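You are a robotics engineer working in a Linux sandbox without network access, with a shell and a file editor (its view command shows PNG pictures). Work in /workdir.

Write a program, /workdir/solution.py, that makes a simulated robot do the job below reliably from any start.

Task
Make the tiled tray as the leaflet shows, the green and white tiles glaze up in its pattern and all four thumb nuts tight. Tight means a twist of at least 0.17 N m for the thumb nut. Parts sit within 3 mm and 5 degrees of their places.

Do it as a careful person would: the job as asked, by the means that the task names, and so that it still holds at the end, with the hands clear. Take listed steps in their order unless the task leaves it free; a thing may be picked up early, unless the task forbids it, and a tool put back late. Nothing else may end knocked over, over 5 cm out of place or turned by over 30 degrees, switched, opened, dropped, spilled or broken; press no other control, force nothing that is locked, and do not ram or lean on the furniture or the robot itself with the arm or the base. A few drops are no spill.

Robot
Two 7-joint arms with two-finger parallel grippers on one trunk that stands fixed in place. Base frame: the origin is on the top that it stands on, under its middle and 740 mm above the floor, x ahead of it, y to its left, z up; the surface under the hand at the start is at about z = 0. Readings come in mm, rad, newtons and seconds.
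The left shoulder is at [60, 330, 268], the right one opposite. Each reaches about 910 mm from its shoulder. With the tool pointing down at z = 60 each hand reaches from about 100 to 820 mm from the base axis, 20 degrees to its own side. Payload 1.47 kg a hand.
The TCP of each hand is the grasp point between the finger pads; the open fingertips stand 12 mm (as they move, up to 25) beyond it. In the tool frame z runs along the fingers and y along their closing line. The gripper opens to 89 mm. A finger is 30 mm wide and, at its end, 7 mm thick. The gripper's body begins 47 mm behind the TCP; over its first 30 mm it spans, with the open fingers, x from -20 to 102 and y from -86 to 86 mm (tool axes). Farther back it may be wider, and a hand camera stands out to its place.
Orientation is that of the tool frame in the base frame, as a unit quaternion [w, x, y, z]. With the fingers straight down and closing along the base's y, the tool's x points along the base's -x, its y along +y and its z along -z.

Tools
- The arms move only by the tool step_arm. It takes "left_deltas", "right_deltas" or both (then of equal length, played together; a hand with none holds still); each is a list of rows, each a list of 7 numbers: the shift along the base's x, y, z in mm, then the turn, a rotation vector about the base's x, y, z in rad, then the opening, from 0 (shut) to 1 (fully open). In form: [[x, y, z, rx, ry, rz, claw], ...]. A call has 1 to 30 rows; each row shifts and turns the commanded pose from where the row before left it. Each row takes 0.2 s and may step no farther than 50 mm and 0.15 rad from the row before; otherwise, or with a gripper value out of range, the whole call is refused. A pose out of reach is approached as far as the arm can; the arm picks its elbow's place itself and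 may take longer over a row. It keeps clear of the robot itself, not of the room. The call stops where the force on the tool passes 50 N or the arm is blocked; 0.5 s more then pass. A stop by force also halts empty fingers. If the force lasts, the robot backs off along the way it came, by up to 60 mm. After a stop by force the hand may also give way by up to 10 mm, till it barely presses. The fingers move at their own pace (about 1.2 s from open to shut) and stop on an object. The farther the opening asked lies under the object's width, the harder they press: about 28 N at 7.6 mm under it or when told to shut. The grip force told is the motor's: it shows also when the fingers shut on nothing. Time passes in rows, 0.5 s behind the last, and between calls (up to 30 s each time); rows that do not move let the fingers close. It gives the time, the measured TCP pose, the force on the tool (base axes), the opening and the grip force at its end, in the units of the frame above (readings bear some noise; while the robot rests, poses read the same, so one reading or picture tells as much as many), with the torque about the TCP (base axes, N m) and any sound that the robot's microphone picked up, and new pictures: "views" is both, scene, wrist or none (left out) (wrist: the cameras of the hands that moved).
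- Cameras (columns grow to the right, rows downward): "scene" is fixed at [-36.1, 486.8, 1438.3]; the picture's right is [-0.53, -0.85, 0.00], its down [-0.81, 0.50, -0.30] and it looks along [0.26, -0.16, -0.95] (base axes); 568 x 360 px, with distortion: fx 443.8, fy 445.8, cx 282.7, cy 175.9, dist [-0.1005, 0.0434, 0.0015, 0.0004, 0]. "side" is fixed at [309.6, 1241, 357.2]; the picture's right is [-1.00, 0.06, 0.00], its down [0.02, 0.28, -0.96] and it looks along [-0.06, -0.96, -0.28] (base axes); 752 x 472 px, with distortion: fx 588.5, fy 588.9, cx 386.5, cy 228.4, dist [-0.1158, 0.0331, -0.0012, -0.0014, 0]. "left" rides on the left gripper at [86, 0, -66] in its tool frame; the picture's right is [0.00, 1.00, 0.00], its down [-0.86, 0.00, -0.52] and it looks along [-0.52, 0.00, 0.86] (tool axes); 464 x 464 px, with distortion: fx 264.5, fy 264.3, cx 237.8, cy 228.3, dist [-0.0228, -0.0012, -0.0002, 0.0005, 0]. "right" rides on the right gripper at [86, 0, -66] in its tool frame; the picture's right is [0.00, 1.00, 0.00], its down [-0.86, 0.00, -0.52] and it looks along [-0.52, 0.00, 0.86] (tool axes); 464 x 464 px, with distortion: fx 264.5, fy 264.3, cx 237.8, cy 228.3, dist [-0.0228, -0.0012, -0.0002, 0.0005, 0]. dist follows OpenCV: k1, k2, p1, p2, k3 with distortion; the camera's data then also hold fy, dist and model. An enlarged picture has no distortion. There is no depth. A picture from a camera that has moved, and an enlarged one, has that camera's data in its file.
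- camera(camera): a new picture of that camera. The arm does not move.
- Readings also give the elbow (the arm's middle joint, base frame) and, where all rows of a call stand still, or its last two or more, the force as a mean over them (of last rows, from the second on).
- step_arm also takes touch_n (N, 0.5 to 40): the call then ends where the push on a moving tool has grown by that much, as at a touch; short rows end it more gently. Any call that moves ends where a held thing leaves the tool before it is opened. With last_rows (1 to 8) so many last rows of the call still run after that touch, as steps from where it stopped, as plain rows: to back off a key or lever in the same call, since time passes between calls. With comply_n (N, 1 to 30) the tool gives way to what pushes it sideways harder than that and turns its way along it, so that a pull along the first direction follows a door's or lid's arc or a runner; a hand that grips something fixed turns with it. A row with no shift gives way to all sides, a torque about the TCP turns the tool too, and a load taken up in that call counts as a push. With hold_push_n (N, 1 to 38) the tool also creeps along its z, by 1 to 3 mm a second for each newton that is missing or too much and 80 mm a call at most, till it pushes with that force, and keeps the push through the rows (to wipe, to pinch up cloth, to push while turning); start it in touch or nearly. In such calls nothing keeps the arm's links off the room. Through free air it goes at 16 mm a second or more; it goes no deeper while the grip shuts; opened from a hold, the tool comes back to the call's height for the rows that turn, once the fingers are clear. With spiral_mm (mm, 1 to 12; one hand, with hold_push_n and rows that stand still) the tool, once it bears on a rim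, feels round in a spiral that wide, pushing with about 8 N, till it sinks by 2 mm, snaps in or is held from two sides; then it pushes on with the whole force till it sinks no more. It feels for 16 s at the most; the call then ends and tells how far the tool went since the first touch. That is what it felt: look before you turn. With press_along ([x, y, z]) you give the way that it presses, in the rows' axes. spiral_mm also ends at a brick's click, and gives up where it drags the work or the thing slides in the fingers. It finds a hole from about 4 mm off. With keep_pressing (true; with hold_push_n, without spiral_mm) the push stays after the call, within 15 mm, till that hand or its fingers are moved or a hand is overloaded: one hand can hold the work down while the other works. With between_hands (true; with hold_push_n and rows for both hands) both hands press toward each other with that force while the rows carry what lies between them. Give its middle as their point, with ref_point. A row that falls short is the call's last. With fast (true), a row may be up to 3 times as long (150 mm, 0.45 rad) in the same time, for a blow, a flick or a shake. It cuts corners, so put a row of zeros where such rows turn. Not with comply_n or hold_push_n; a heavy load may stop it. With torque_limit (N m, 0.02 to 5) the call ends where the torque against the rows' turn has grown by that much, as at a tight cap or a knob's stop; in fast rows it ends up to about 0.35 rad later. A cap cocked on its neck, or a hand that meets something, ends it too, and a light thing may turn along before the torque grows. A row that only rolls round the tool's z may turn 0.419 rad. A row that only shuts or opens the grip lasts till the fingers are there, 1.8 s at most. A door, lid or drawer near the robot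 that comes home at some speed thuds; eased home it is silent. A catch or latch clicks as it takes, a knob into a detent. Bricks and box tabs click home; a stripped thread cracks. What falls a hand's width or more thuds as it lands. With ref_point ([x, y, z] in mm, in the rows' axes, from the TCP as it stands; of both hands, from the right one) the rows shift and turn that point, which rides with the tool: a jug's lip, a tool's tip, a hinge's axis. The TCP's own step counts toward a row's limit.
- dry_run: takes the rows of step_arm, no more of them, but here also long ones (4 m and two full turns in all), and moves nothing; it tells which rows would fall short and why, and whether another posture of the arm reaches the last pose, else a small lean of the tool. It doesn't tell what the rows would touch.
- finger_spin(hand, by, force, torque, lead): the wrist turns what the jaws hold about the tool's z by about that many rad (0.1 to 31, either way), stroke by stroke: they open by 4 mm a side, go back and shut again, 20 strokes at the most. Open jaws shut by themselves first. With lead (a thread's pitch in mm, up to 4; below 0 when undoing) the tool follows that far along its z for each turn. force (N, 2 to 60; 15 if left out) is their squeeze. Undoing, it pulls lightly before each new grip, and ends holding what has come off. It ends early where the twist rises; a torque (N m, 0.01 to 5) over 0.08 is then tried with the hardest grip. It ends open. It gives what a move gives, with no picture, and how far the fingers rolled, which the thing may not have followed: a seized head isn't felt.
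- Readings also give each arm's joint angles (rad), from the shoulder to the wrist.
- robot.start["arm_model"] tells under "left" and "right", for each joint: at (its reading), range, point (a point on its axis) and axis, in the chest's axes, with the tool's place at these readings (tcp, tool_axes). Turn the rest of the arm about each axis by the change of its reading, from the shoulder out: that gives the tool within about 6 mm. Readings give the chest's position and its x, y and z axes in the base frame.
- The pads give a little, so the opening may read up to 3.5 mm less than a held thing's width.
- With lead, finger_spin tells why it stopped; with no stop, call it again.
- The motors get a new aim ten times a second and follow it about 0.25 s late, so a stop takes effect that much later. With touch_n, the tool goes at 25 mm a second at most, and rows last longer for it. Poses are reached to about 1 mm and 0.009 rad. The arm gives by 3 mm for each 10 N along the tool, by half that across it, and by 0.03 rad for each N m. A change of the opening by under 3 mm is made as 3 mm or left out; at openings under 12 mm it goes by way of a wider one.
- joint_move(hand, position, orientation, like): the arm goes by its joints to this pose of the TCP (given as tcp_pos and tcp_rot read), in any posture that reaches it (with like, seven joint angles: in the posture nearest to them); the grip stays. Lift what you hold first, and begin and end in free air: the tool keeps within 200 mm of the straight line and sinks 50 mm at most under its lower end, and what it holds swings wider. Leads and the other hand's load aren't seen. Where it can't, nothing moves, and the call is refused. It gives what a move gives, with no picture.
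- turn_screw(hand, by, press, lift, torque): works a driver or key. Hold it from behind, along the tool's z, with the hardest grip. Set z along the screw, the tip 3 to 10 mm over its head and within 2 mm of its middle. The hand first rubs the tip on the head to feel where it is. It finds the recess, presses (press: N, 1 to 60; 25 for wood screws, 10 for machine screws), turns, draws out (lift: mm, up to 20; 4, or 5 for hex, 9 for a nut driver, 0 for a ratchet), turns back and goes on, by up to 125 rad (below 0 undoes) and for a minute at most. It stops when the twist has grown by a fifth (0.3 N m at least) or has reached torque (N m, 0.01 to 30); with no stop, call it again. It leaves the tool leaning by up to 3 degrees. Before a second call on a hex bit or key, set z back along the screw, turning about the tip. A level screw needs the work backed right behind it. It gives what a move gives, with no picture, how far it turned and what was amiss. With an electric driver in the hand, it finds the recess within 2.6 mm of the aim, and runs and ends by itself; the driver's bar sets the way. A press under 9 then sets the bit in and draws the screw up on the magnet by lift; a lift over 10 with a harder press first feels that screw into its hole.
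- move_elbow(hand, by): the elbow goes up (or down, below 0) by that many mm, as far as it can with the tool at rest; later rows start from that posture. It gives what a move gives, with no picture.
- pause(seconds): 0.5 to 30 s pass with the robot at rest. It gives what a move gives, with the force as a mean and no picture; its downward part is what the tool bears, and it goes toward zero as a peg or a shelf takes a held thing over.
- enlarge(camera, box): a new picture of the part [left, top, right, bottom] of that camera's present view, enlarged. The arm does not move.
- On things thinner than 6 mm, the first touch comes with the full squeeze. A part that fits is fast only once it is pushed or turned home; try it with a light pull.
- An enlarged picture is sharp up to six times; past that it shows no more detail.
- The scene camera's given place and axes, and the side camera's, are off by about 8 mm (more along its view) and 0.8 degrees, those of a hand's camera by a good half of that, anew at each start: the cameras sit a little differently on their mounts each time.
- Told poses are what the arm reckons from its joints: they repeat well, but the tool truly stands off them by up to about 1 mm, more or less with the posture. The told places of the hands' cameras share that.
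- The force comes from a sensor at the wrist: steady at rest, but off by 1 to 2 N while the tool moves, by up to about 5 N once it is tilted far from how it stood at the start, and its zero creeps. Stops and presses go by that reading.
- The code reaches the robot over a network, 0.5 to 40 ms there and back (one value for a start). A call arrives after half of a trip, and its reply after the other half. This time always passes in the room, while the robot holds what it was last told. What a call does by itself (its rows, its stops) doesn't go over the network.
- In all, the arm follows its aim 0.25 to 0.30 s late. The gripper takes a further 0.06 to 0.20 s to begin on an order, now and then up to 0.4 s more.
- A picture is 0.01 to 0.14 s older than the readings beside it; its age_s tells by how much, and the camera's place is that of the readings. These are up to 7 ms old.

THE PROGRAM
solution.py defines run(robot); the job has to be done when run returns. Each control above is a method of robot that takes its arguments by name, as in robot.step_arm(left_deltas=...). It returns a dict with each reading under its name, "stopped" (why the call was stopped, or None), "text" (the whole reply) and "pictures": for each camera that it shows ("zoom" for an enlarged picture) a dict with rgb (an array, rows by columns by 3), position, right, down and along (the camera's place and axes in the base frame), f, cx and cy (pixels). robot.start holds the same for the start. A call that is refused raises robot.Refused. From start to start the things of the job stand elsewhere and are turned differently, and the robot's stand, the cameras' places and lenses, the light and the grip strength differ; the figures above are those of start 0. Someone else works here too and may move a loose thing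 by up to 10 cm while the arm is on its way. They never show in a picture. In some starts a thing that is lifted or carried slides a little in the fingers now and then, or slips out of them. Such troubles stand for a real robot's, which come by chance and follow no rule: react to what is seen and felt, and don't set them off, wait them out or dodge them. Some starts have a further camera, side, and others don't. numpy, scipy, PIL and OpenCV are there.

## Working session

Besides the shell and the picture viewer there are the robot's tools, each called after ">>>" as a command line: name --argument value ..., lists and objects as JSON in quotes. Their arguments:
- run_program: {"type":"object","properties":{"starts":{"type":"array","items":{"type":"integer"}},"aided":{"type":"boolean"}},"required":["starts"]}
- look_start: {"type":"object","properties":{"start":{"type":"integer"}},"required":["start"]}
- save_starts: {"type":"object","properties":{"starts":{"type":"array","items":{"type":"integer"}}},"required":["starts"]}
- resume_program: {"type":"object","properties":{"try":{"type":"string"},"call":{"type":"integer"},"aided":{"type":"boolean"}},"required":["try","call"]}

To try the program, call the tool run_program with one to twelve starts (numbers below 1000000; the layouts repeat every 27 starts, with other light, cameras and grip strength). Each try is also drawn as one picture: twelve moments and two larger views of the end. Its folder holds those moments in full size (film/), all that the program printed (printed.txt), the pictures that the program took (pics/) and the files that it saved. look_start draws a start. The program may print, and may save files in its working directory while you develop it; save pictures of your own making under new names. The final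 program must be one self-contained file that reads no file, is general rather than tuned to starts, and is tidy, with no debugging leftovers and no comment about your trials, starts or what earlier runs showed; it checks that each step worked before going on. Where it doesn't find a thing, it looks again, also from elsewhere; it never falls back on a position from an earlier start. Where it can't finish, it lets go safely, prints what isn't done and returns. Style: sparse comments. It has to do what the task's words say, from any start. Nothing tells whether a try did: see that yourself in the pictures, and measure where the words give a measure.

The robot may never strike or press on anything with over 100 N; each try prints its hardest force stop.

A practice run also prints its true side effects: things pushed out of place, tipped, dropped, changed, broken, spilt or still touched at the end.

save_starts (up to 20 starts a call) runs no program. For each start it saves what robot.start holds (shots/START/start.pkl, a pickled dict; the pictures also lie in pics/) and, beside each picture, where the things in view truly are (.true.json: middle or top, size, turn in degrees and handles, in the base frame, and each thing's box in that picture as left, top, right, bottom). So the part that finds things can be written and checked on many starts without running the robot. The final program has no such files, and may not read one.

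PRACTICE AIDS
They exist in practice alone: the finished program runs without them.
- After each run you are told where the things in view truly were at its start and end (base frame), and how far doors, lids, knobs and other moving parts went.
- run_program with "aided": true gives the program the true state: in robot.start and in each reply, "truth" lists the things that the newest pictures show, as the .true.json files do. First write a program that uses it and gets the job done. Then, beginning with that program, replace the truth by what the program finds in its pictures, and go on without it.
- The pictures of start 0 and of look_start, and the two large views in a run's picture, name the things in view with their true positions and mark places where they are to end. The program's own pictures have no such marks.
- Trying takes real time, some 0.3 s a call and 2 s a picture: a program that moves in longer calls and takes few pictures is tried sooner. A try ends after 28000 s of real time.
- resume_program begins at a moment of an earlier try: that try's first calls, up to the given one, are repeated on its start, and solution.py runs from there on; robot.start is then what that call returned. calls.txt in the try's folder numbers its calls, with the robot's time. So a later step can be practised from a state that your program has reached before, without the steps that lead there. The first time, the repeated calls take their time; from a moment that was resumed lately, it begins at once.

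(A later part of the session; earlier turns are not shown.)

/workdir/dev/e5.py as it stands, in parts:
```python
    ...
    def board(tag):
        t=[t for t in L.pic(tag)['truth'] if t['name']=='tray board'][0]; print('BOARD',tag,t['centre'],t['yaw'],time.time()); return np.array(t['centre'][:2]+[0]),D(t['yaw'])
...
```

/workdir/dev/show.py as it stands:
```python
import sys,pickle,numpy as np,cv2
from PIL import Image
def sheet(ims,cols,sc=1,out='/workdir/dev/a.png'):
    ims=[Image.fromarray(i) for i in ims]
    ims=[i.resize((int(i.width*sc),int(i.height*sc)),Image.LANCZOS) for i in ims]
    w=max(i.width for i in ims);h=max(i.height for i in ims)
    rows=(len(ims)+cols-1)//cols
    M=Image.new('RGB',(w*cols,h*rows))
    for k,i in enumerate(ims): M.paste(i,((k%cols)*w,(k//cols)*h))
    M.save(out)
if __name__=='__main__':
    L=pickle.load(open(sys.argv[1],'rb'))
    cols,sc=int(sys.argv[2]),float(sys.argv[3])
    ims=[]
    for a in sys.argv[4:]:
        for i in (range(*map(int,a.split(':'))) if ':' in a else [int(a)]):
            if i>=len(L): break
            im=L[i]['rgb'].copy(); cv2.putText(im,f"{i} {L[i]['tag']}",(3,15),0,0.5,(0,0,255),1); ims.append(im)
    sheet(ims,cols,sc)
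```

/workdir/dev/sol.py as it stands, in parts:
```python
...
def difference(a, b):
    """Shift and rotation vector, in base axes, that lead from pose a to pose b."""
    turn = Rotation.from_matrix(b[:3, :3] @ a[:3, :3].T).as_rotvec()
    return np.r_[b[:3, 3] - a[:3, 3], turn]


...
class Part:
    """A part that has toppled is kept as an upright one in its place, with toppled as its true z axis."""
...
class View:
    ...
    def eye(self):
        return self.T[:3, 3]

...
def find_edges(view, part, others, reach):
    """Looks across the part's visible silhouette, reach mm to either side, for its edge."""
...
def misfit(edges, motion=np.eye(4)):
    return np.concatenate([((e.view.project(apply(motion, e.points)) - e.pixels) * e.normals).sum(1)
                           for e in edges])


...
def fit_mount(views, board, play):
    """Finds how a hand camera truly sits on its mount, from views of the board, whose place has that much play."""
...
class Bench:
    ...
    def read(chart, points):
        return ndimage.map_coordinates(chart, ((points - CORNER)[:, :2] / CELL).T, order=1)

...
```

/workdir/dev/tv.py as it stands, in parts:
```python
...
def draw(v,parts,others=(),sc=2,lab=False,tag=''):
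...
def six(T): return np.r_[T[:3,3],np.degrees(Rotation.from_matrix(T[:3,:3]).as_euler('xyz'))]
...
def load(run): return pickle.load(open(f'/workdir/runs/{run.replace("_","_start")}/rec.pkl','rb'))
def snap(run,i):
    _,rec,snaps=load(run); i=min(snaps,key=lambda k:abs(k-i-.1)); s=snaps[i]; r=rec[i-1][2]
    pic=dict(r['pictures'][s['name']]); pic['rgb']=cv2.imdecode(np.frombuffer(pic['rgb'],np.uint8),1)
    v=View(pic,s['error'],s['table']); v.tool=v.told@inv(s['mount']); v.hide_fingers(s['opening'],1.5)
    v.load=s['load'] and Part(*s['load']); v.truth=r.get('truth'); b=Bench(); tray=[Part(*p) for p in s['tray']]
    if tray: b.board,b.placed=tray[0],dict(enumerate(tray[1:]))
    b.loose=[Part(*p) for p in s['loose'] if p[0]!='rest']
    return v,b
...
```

```bash
cd /workdir; cat dev/tv.py; cat dev/wrap.py; cat src/b_arm.py; ls runs/026_start98
```

```text
import sys,pickle,time,glob
from sol import *
from show import sheet
np.set_printoptions(precision=2,suppress=True,linewidth=200)
PAL=np.array([[0,0,0],[200,140,150],[240,220,150],[170,100,40],[255,255,0],[0,140,0],[255,255,255],[60,60,160]],np.uint8)
def draw(v,parts,others=(),sc=2,lab=False,tag=''):
    im=cv2.resize(PAL[v.labels] if lab else v.rgb.clip(0,255).astype(np.uint8),None,fx=sc,fy=sc,interpolation=cv2.INTER_CUBIC)
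    for p in parts:
        e=find_edges(v,p,[*parts,*others,*([v.load] if v.load else [])],1.2)
        if not len(e.points): continue
        r=misfit([e]); sl=np.maximum(1.3,.6*v.focal[0]/norm(e.points-v.eye,axis=1))
        for q,f in zip(v.project(e.points),e.found&(abs(r)<sl)):
            cv2.circle(im,tuple(int(a) for a in ((q+.5)*sc*4-2)),5,(0,0,255) if f else (255,0,0),-1,cv2.LINE_AA,2)
    cv2.putText(im,str(tag),(3,18),0,.6,(0,0,255),2)
    return im
def six(T): return np.r_[T[:3,3],np.degrees(Rotation.from_matrix(T[:3,:3]).as_euler('xyz'))]
@lru_cache(2)
def load(run): return pickle.load(open(f'/workdir/runs/{run.replace("_","_start")}/rec.pkl','rb'))
def snap(run,i):
    _,rec,snaps=load(run); i=min(snaps,key=lambda k:abs(k-i-.1)); s=snaps[i]; r=rec[i-1][2]
    pic=dict(r['pictures'][s['name']]); pic['rgb']=cv2.imdecode(np.frombuffer(pic['rgb'],np.uint8),1)
    v=View(pic,s['error'],s['table']); v.tool=v.told@inv(s['mount']); v.hide_fingers(s['opening'],1.5)
    v.load=s['load'] and Part(*s['load']); v.truth=r.get('truth'); b=Bench(); tray=[Part(*p) for p in s['tray']]
    if tray: b.board,b.placed=tray[0],dict(enumerate(tray[1:]))
    b.loose=[Part(*p) for p in s['loose'] if p[0]!='rest']
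    return v,b
if __name__=='__main__':
    # tv.py cols scale run:i[flags] ...   flags: l labels, n no marks, t track first
    ims=[]
    for a in sys.argv[3:]:
        if ':' in a: run,a=a.split(':')
        i=int(a.rstrip('lnt')); v,b=snap(run,i)
        if 't' in a: print(a,b.track(v))
        ims.append(draw(v,[] if 'n' in a else b.tray+b.loose+([v.load] if v.load else []),sc=float(sys.argv[2]),lab='l' in a,tag=run+':'+a))
    sheet(ims,int(sys.argv[1]))


import pickle, traceback, sys, os, zlib, base64
np.set_printoptions(precision=1, suppress=True, linewidth=220)
DEV = dict(skip_tighten=False, steps=None, out='out.txt')
class Spy:
    def __init__(s, robot):
        s.r, s.start, s.Refused, s.rec, s.clock, s.truth, s.snaps = robot, robot.start, robot.Refused, [], 0, None, {}
        s.states = {}
        if DEV.get('state'): s.start = {**s.start, **DEV['state']['start']}
    def __getattr__(s, name):
        def call(**k):
            try: r = getattr(s.r, name)(**k)
            except s.Refused as e:
                s.rec.append((name, k, str(e))); P('REFUSED', name, str(e)[:300]); raise
            s.rec.append((name, k, r)); s.clock = r.get('clock', s.clock)
            if name == 'camera': s.truth = r.get('truth')
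            st = r.get('stopped')
            if st and 'as much as was asked' not in st: P('STOP', name, st[:160])
            for key in r:
                if ' hand ' in key or (key == 'sound' and r[key]): P('KEY', key, r[key])
            return r
        return call
DEPTH = [0]
def P(*a): print('%4d %4.0f' % (len(SPY.rec), SPY.clock), ' ' * DEPTH[0], *a, file=OUT, flush=True)
def fT(T):
    e = np.degrees([yaw_of(T), tilt_of(T)])
    return '(%.1f,%.1f,%.1f|%.1f%s)' % (*T[:3, 3], e[0], ' t%.1f' % e[1] if e[1] > .3 else '')
def F(a):
    if isinstance(a, Arm): return a.name[0].upper()
    if isinstance(a, Part): return ''.join(w[0] for w in a.kind.split()) + fT(a.T)
    if isinstance(a, Step): return 'S%d' % STEPS.index(a)
    if isinstance(a, View): return 'view'
    if isinstance(a, np.ndarray) and a.shape == (4, 4): return fT(a)
    if isinstance(a, (list, tuple)): return '[' + ' '.join(F(x) for x in (a if len(a) < 5 else a[-1:])) + ']'
    if isinstance(a, float): return '%.2f' % a
    return str(a)[:40]
def trace(cls, name, before=True, after=False, extra=None):
    f = getattr(cls, name)
    def g(self, *a, **k):
        if before: P(name, *map(F, a), *[F(v) for v in k.values()])
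        DEPTH[0] += 1; del FITS[:]
        try: r = f(self, *a, **k)
        except Mishap as e:
            if not getattr(e, 'told', 0): P('MISHAP', e); e.told = 1; MISHAPS.append('%d:%s' % (len(SPY.rec), e))
            raise
        finally: DEPTH[0] -= 1
        if after: P(name, *([] if before else map(F, a[:2])), '->', F(r), extra(self, *a) if extra else '')
        return r
    setattr(cls, name, g)
FITS, MISHAPS, EXAMS = [], [], []
_fit = fit
def fit(*a):
    r = _fit(*a); FITS.append('%.2f/%.2f/%.2f' % r[:3]); return r
_fm = fit_mount
def fit_mount(*a):
    E, s = _fm(*a); P('mount', difference(np.eye(4), E) * [1, 1, 1, 1000, 1000, 1000], '%.2f' % s, F(a[1]), err(a[1])); return E, s
def err(p):
    T = [t for t in SPY.truth or [] if t['name'].endswith(p.kind)]
    if not T: return ''
    t = min(T, key=lambda t: norm(t['centre'] - p.centre)); d = p.centre - t['centre']
    return 'err%s%s%s' % (d[:2] if p.kind == 'board' else d, '' if 'nut' in p.kind else '%.1f' % wrap(np.degrees(yaw_of(p.T)) - t['yaw'], 180), ' TILT%d' % t['tilt'] if t['tilt'] else '')
_look = Arm.look
def look(arm):
    v = _look(arm); b = JOB.bench
    SPY.snaps[len(SPY.rec)] = dict(name=arm.name, error=arm.error, mount=arm.mount, opening=float(arm.reading('opening')), table=arm.table,
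        load=arm.load and (arm.load.kind, arm.load.T), tray=[(p.kind, p.T) for p in b.tray], loose=[(p.kind, p.T) for p in b.loose])
    return v
Arm.look = look
_init = Assembly.__init__
def init(self, robot):
    global JOB
    _init(self, robot); JOB = self
    if DEV.get('state'): restore(self, DEV['state'])
def state(j):
    b = j.bench; pp = lambda p: (p.kind, p.T)
    return zlib.compress(pickle.dumps(dict(arms=[dict(error=a.error, mount=a.mount, table=a.table, gap=a.gap, calibrated=True) for a in j.arms],
        bench=dict(empty=b.empty, depth=b.depth.astype(np.float32), seen=b.seen, top=b.top, unsearched=b.unsearched), board=pp(b.board),
        start={'arm_model': SPY.start['arm_model'], 'pictures': {h: {k: v for k, v in SPY.start['pictures'][h].items() if k != 'rgb'} for h in ('left', 'right')}},
        placed={STEPS.index(s): pp(p) for s, p in b.placed.items()}, loose=[pp(p) for p in b.loose], rests=[pp(p) for p in b.rests], tight=[STEPS.index(s) for s in j.tight])))
def restore(j, s):
    b = j.bench; vars(b).update(s['bench']); b.board = Part(*s['board']); b.loose = [Part(*p) for p in s['loose']]
    b.placed = {STEPS[i]: Part(*p) for i, p in s['placed'].items()}; j.tight = {STEPS[i] for i in s['tight']}
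    for a, d in zip(j.arms, s['arms']): vars(a).update(d)
    j.survey = j.choose_first_side = lambda: None; b.rests = [Part(*p) for p in s.get('rests', s['loose']) if 'tile' in p[0]]
    for p in b.loose: p.trust = SURVEYED
_build = Assembly.build
def build(j, steps):
    if DEV.get('state') and len(steps) <= len(DEV['state']['placed']): return
    if len(MISHAPS) > DEV.get('cap', 99): raise RuntimeError('cap')
    SPY.states[len(SPY.rec)] = state(j); P('BUILD', len(steps) - 1); return _build(j, steps)
Assembly.build = build
Assembly.__init__ = init
_refresh = Bench.refresh
def refresh(b, view, *a):
    old = list(b.loose); r = _refresh(b, view, *a)
    for p in old:
        if p not in b.loose: P('- gone', F(p), err(p))
    for p in b.loose:
        if p not in old: P('+ new', F(p), err(p))
    return r
Bench.refresh = refresh
_route = Rig.route
def route(j, arm, T):
    r = _route(j, arm, T); b = arm.outfit(); k = [j.risk(arm, t, b) for t in r[::-2]]; p = arm.polar(T)
    P('go', F(arm), fT(T), 'r%.0f roll%.1f rows%d risk %.2f max %.2f q35 %s elb %.0f' % (p[0], p[3], len(r), k[0], max(k), arm.reading('joint angles')[[2, 4]], norm(arm.reading('elbow') - arm.joints(arm.T)[1]))); return r
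Rig.route = route
def hand(a, *_): return 'F%s %s open%.1f' % (a.reading('contact_force'), 'dev%s' % (difference(_[0], a.T)[[0, 1, 5]] * [1, 1, 1000]) if _ and np.ndim(_[0]) else '', a.reading('opening'))
for n in 'pick set_aside move_aside drag haul put_in tighten inspect relocate_tray calibrate find_board free_hands'.split(): trace(Assembly, n)
trace(Arm, 'touch', False, True, hand); trace(Arm, 'spin', False, True, hand); trace(Arm, 'wring', False, True, hand)
trace(Arm, 'unwind', False, True, lambda a: '%s %s' % (a.reading('joint angles'), fT(a.T))); trace(Arm, 'circle')
trace(Assembly, 'gauge_load', False, True, lambda j, a: '%s grasp%s %s' % (FITS, fT(DOWN @ a.grasp), err(a.load)))
trace(Assembly, 'start_thread', False, True, lambda j, a, *_: hand(a))
trace(Bench, 'track', False, True, lambda b, *_: '%s %s %s' % (FITS, F(b.board), err(b.board)))
trace(Bench, 'confirm', False, True, lambda b, v, p: '%s rel%s %s' % (FITS, fT(inv(b.board.T) @ p.T), err(p)))
trace(Bench, 'forget'); trace(Assembly, "loosen"); trace(Assembly, "shove"); trace(Assembly, 'examine', True, True, lambda j, g: 'clutter %d' % len(j.bench.loose[-1].clutter) if j.bench.loose else '')
trace(Bench, 'rummage', False, True)
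_adopt = Assembly.adopt
def adopt(j, s):
    r = _adopt(j, s)
    if r: P('ADOPT', F(s), F(j.bench.placed[s]))
    return r
Assembly.adopt = adopt
_rec = recognise
def recognise(*a):
    s, p = _rec(*a); EXAMS.append(len(SPY.rec)); P('RECOG %.2f' % s, F(p), p.toppled, err(p)); return s, p
_tighten = Assembly.tighten
def tighten(j, step, *a):
    if DEV['skip_tighten'] and STEPS.index(step) not in DEV.get('but', ()): j.tight.add(step)
    else: return _tighten(j, step, *a)
Assembly.tighten = tighten
def squeeze():
    for n, k, r in SPY.rec:
        for p in (r.get('pictures') or {}).values() if isinstance(r, dict) else ():
            p['rgb'] = cv2.imencode('.jpg', np.asarray(p['rgb']), [cv2.IMWRITE_JPEG_QUALITY, 94, cv2.IMWRITE_JPEG_SAMPLING_FACTOR, cv2.IMWRITE_JPEG_SAMPLING_FACTOR_444])[1].tobytes()
_run = run
def run(robot):
    global SPY, OUT
    SPY, OUT, t = Spy(robot), open(DEV['out'], 'w'), time.time()
    if DEV['steps']: del STEPS[DEV['steps']:]
    try: _run(SPY)
    except Exception:
        P(traceback.format_exc()); print(traceback.format_exc()[-250:])
    finally:
        if DEV['out'] == 'out.txt': squeeze(); pickle.dump((SPY.start, SPY.rec, SPY.snaps), open('rec.pkl', 'wb')); pickle.dump(SPY.states, open('states.pkl', 'wb'))
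        print('sim %.0f real %.0f cpu %.0f placed %d tight %d' % (SPY.clock, time.time() - t, time.process_time(), len(JOB.bench.placed), len(JOB.tight)), ' | '.join(m.replace('the ', '') for m in MISHAPS)[:300])


# ---------------------------------------------------------------- one arm

UPPER_ARM, FOREARM, WRIST_OFFSET, HAND_LENGTH, FULL_GAP = 297.7, 351.2, 76, 247, 88.8
DOWN = np.diag([-1.0, 1, -1, 1])


class Mishap(Exception):
    """Something went wrong that another attempt may put right."""


class Blocked(Mishap):
    """A move fell short."""


def tool_pose(x, y, z, yaw):
    """Fingers straight down, with the camera on the side opposite to yaw."""
    return pose(x, y, z, yaw) @ DOWN


def raised(T, height):
    return pose(z=height) @ T


def tilt_of(T):
    return np.arccos(min(abs(T[2, 2]), 1))


@lru_cache(maxsize=None)
def hand_points(gap):
    """Points of the fingers, the camera, the gripper's body and the wrist, in tool axes."""
    fingers = finger_boxes(gap)
    return np.vstack([box_points(fingers[::4], 8), box_points(fingers, 20),
                      box_points([(68, -18, -88, 102, 18, -47), (-38, -55, -130, 38, 55, -85)], 50),
                      box_points([(-38, -45, -280, 38, 45, -200)], 100)])


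def outfit(gap, kind=None, grasp=None):
    """Points of the hand and of what it holds, in tool axes."""
    hand = hand_points(round(gap))
    return np.vstack([hand, Part(kind, grasp).points(25)]) if kind else hand


class Arm:
    def __init__(self, robot, name):
        self.robot, self.name, self.reply = robot, name, robot.start
        model = robot.start['arm_model'][name]
        self.shoulder = np.add(model['point'][0], robot.start['chest position'])
        self.sense, self.outward = np.sign(model['axis'][0][2]), np.sign(self.shoulder[1])
        self.gap = FULL_GAP
        self.mount = inv(self.T) @ camera_pose(robot.start['pictures'][name])
        self.error, self.calibrated, self.table = np.eye(4), False, None
        self.load, self.grasp, self.taken_at = None, None, None

    def reading(self, key):
        return np.array(self.reply[f'{self.name}_{key}'], float)

    @property
    def T(self):
        T = pose(*self.reading('tcp_pos'))
        T[:3, :3] = Rotation.from_quat(np.roll(self.reading('tcp_rot'), -1)).as_matrix()
        return T

    def outfit(self):
        return outfit(float(self.reading('opening')), self.load and self.load.kind, self.grasp)

    def polar(self, T):
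        """Radius and bearing from the shoulder, height, roll of the wrist, and lean about the tool's x and y."""
        x, y = T[:2, 3] - self.shoulder[:2]
        bearing = np.arctan2(y, x)
        return np.array([np.hypot(x, y), bearing, T[2, 3], wrap(yaw_of(T) - bearing - PI),
                         -np.arcsin(T[2, 1]), np.arctan2(T[2, 0], -T[2, 2])])

    def from_polar(self, radius, bearing, z, roll, lean_x=0.0, lean_y=0.0):
        x, y = self.shoulder[:2] + radius * np.array([np.cos(bearing), np.sin(bearing)])
        return tool_pose(x, y, z, bearing + roll + PI) @ tipped(lean_x, lean_y)

    def present_polar(self):
        polar, joint = self.polar(self.T), -self.sense * self.reading('joint angles')[6]
        polar[3] = joint + wrap(polar[3] - joint)
        return polar

    def joints(self, T):
        """Shoulder, elbow and wrist for that pose of the tool, with the elbow up."""
        flange = T[:3, 3] - HAND_LENGTH * T[:3, 2]
        outward = unit((flange - self.shoulder) * [1, 1, 0])
        wrist = flange - WRIST_OFFSET * unit(outward - outward @ T[:3, 2] * T[:3, 2])
        span = max(norm(wrist - self.shoulder), 1)
        rise = (np.arcsin((wrist[2] - self.shoulder[2]) / span)
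                + np.arccos(np.clip((UPPER_ARM ** 2 + span ** 2 - FOREARM ** 2) / (2 * UPPER_ARM * span), -1, 1)))
        elbow = self.shoulder + UPPER_ARM * (np.cos(rise) * outward + [0, 0, np.sin(rise)])
        return self.shoulder, elbow, wrist

    def skeleton(self, T):
        joints = [*self.joints(T), *apply(T, [[0, 0, -HAND_LENGTH], [0, 0, -40], [60, 0, -70]])]
        return np.vstack([np.linspace(a, b, 5) for a, b in zip(joints, joints[1:])])

    def bulge(self, T):
        """The middle of the shoulder's housing, which stands out to the inner side."""
        return apply(pose(*self.shoulder, self.polar(T)[1]), [0, -70 * self.outward, 0])

    def follow(self, poses, gaps=None, **options):
        """Runs a row for each pose; False if the touch or twist that was asked for ended the move."""
        gaps = gaps or [self.gap] * len(poses)
        rows = [[*difference(a, b).tolist(), min(float(gap) / FULL_GAP, 1.0)]
                for a, b, gap in zip([self.T, *poses], poses, gaps)]
        for first in range(0, len(rows), 30):
            last = min(first + 30, len(rows)) - 1
            self.reply = self.robot.step_arm(**{f'{self.name}_deltas': rows[first:last + 1]}, **options)
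            stop, self.gap = self.reply['stopped'] or '', gaps[last]
            if 'left the tool' in stop and self.load:
                raise Mishap('the part slipped out of the fingers')
            if stop and options:
                return False
            if stop or apart(poses[last], self.T) > 12:
                raise Blocked(f'the {self.name} hand did not get to its aim')
        return True

    def line(self, target, step=25.0, turn=0.14, **options):
        six = difference(self.T, target)
        count = int(max(norm(six[:3]) / step, norm(six[3:]) / turn)) + 1
        return self.follow([advanced(self.T, six * (i + 1) / count) for i in range(count)], **options)

    def shift(self, x=0.0, y=0.0, z=0.0):
        self.line(pose(x, y, z) @ self.T, 10)

    def hover(self, target, height):
        """Comes down to that height over the target in stages, each of which corrects the last one's error."""
        for above in (7, 3, 0):
            self.line(raised(target, height + above), 10)

    def touch(self, target, beyond, step, force=2.5):
        """Sinks to the target's height and beyond till it touches; gives how far it stayed short."""
        short = self.T[2, 3] - target[2, 3]
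        for _ in range(3):
            self.line(raised(self.T, -short - beyond), step, touch_n=force)
            before, short = short, self.T[2, 3] - target[2, 3]
            if short < 2 or short > before - 0.7:
                break
        return short

    def circle(self, radius):
        """Rubs the load round on what it bears on, pressing lightly."""
        centre = self.T
        radii = radius * np.r_[0, 0.5, np.ones(17), 0.5, 0]
        self.follow([pose(r * np.cos(i * PI / 8), r * np.sin(i * PI / 8), -1.3) @ centre for i, r in enumerate(radii)]
                    + [centre])

    def roll_to(self, target):
        angle = wrap(yaw_of(self.T) - yaw_of(target))
        self.follow([self.T @ pose(yaw=a) for a in np.linspace(0, angle, int(abs(angle) / 0.415) + 2)[1:]] + [target])

    def grip(self, gap):
        if gap != self.gap:
            self.follow([self.T], [gap])
        return self.reading('opening')

    def holds(self):
        return self.load is not None and self.reading('opening') > self.gap + 2 and self.reading('grasp_force') > 4

    def winding(self):
        """How far the posture has drifted from that with the elbow up."""
        return norm(self.reading('joint angles')[[2, 4]] * [1, 1.7])

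    def unwind(self):
        """Brings the elbow back over the line from the shoulder to the hand."""
        like, (_, bearing, _, roll, _, _) = self.reading('joint angles'), self.polar(self.T)
        like[::2] = self.sense * bearing, 0, 0, -self.sense * roll
        self.reply = self.robot.joint_move(hand=self.name, position=self.reading('tcp_pos').tolist(),
                                           orientation=self.reading('tcp_rot').tolist(), like=like.tolist())

    def spin(self, angle, torque):
        """Turns a nut on by one stroke; True once it takes that torque."""
        self.reply = self.robot.finger_spin(hand=self.name, by=angle, lead=1.0, torque=torque)
        self.gap = float(self.reading('opening'))
        return 'torque asked for' in (self.reply['stopped'] or '')

    def wring(self, angle, torque):
        """Turns a nut slowly with the hardest grip, which may slip on the knurls; True once it takes that torque."""
        gap, arc = self.gap, [self.T @ pose(yaw=a) for a in np.linspace(0, angle, 30)]
        self.follow(arc, [0] * len(arc), torque_limit=torque)
        felt = 'torque grew' in (self.reply['stopped'] or '')
        self.grip(gap)
        return felt

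    def view_of(self, picture):
        view = View(picture, self.error, self.table)
        self.table, view.tool = view.table, view.told @ inv(self.mount)
        view.hide_fingers(self.reading('opening'), 1.5 if self.calibrated else 8)
        if self.load:
            self.load.T, view.loads = view.tool @ self.grasp, [self.load]
        return view

    def look(self):
        time.sleep(0.3)  # the arm lags its aim, and a picture is a little old
        return self.view_of(self.robot.camera(camera=self.name)['pictures'][self.name])
calls.txt
film
film.png
out.txt
pics
printed.txt
rec.pkl
solution.py
states.pkl
```

```bash
cd /workdir/dev; sed -i 's/\*(\[v.load\] if v.load else \[\])/*v.loads/; s/v.load=s\[.load.\] and Part(\*s\[.load.\]);/v.load=s["load"] and Part(*s["load"]); v.loads=[v.load] if v.load else [];/' tv.py; python3 tv.py 5 0.8 026_98:12n 15n 18n 21n 23n 12nl 15nl 18nl 21nl 23nl 026_107:28n 31n 35n 37n 39n 28nl 31nl 35nl 37nl 39nl
```

```text
(no output)
```

View /workdir/dev/a.png

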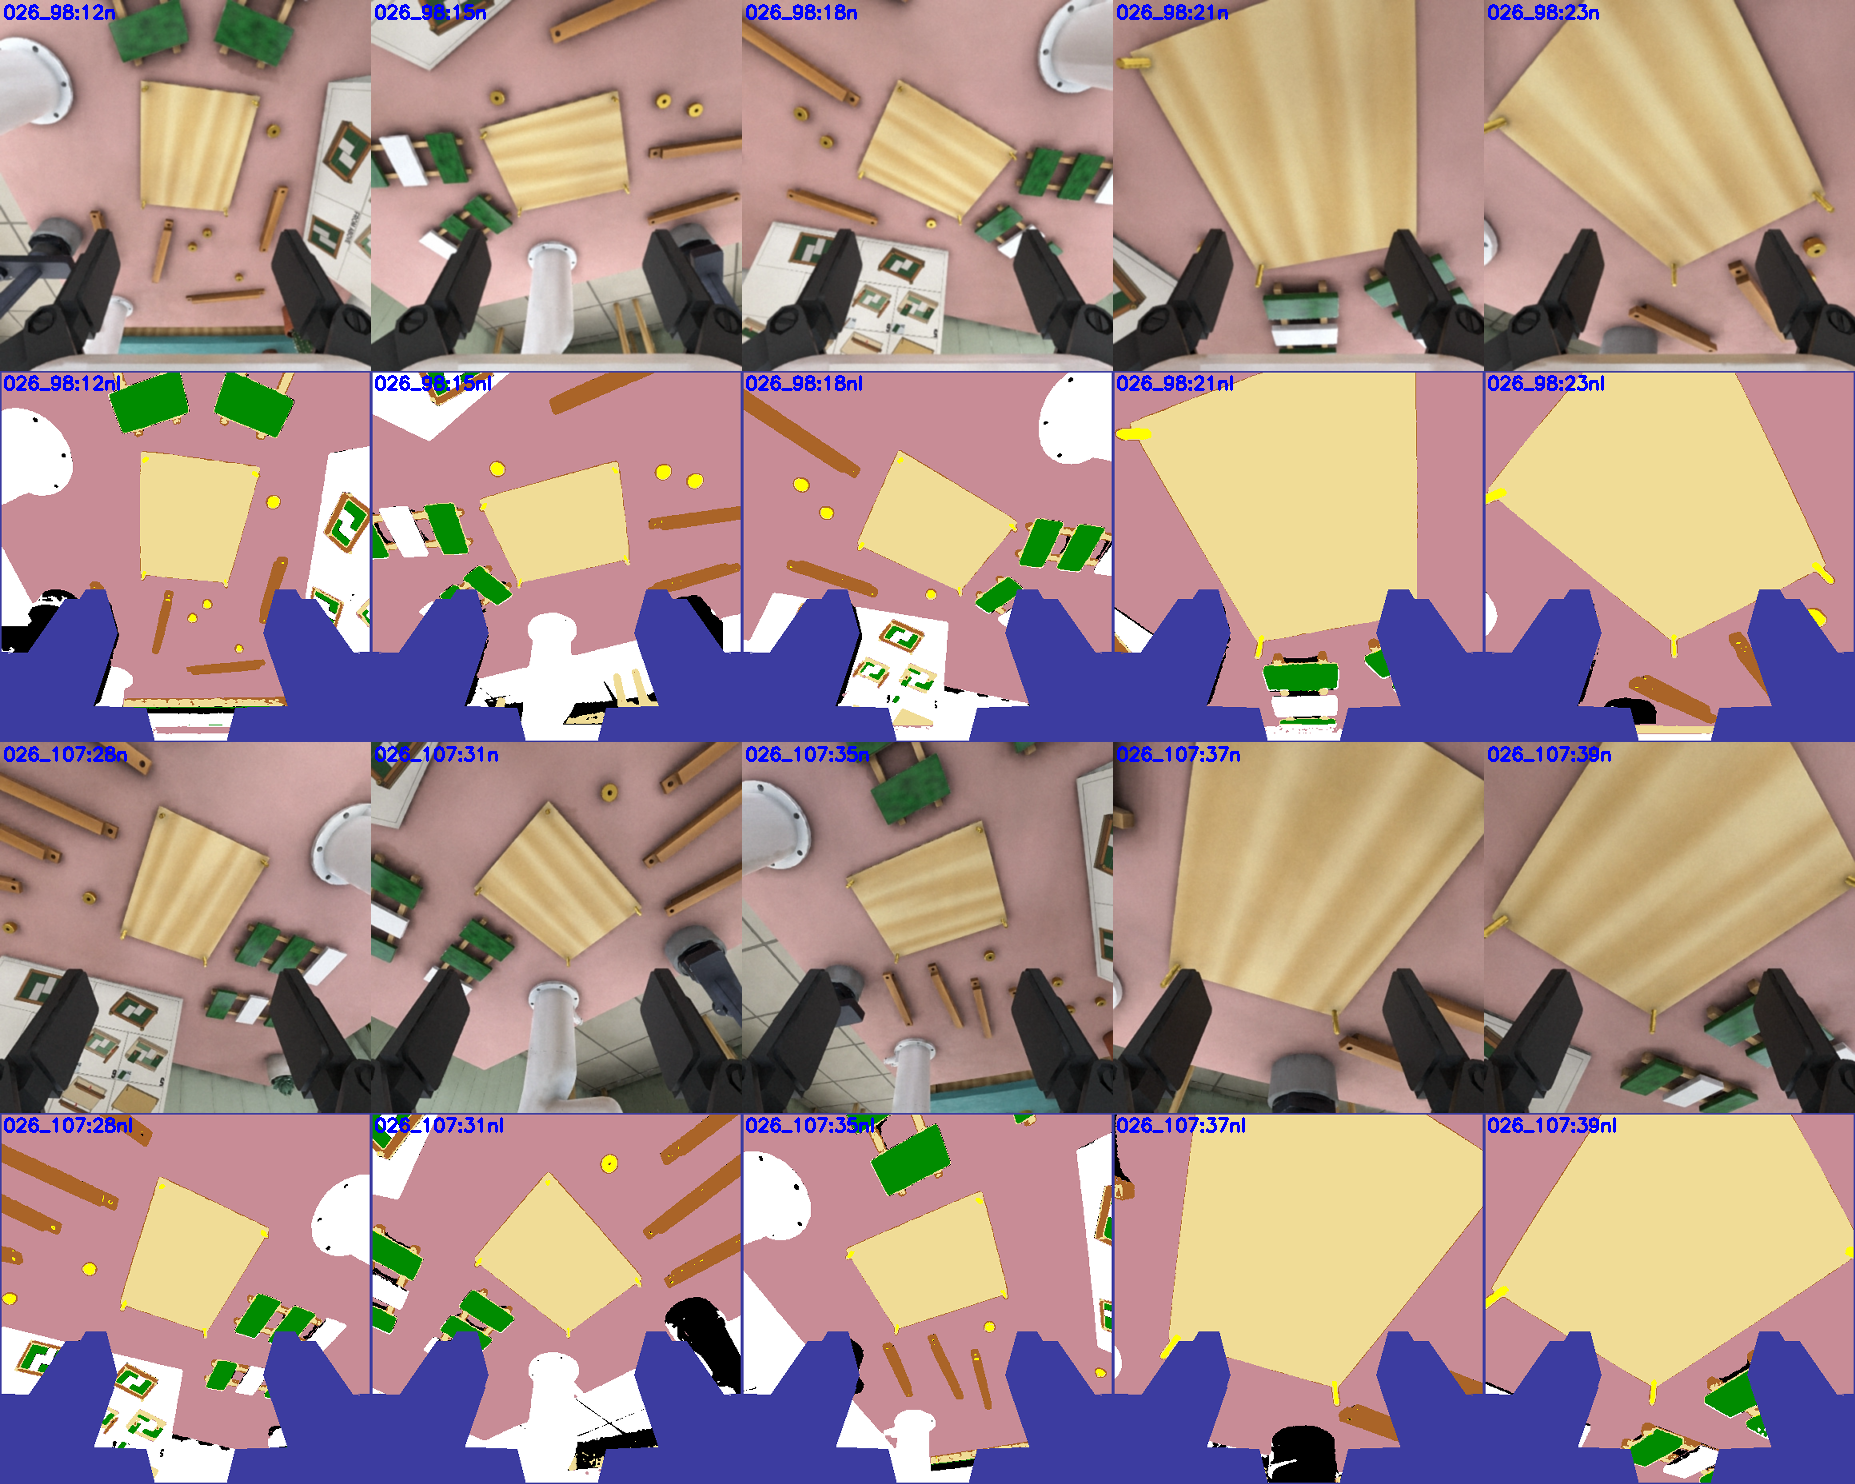

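```bash
cd /workdir/dev; cat > t27.py <<'EOF'
from tv import *
import re
def calviews(run):
    out=[]
    L=open(f'/workdir/runs/{run.replace("_","_start")}/out.txt').read().splitlines()
    _,rec,snaps=load(run)
    for l in L:
        if ' mount ' in l:
            n=int(l.split()[0]); ks=sorted(k for k in snaps if k<=n)[-5:]
            out.append(ks)
    return out
if __name__=='__main__':
  ims=[]
  for run,j in (('026_98',0),('026_107',1)):
    ks=calviews(run)[j]
    vb=[snap(run,k) for k in ks]; views=[v for v,b in vb]; board=Part('board',vb[0][1].board.T)
    E,s=fit_mount(views,board,30); print(run,ks,difference(np.eye(4),E)*[1,1,1,1000,1000,1000],s,six(board.T))
    for v in views:
        e=find_edges(v,board,[],6); r=misfit([e]); print('  ',len(r),e.found.mean().round(2),np.percentile(r[e.found],[5,25,50,75,95]), v.focal, v.middle, v.lens)
        ims.append(draw(v,[board],sc=.85))
  sheet(ims,5)
EOF
python3 t27.py
```

```text
026_98 [13, 15, 19, 21, 23] [-3.08 -4.66 -6.6  -7.88 -1.4   5.46] 0.45789473684210524 [316.54 204.36   0.     0.     0.    82.15]
   191 1.0 [-0.25  0.01  0.17  0.59  0.88] [264.5 264.3] [237.3 227.8] [-0.02 -0.   -0.    0.    0.  ]
   191 1.0 [-0.51 -0.12  0.07  0.5   0.8 ] [264.5 264.3] [237.3 227.8] [-0.02 -0.   -0.    0.    0.  ]
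   190 1.0 [-2.05 -1.41 -0.49  2.54  2.94] [264.5 264.3] [237.3 227.8] [-0.02 -0.   -0.    0.    0.  ]
   150 1.0 [-5.71 -1.19 -0.35 -0.14  0.07] [264.5 264.3] [237.3 227.8] [-0.02 -0.   -0.    0.    0.  ]
   149 1.0 [-0.09  0.11  0.24  0.39  0.59] [264.5 264.3] [237.3 227.8] [-0.02 -0.   -0.    0.    0.  ]
026_107 [28, 31, 35, 37, 39] [ 4.13 -0.2   9.33 -6.43 -3.69  2.34] 0.7894736842105263 [263.32 133.3    0.     0.     0.     4.52]
   191 1.0 [-0.3  -0.1   0.07  0.21  0.41] [264.5 264.3] [237.3 227.8] [-0.02 -0.   -0.    0.    0.  ]
   191 1.0 [-0.29 -0.1   0.03  0.17  0.34] [264.5 264.3] [237.3 227.8] [-0.02 -0.   -0.    0.    0.  ]
   190 0.99 [-0.68 -0.46 -0.19  1.15  1.63] [264.5 264.3] [237.3 227.8] [-0.02 -0.   -0.    0.    0.  ]
   125 1.0 [-2.71 -0.34 -0.21 -0.11  0.28] [264.5 264.3] [237.3 227.8] [-0.02 -0.   -0.    0.    0.  ]
   138 1.0 [-0.12  0.03  0.19  0.3   0.51] [264.5 264.3] [237.3 227.8] [-0.02 -0.   -0.    0.    0.  ]
```

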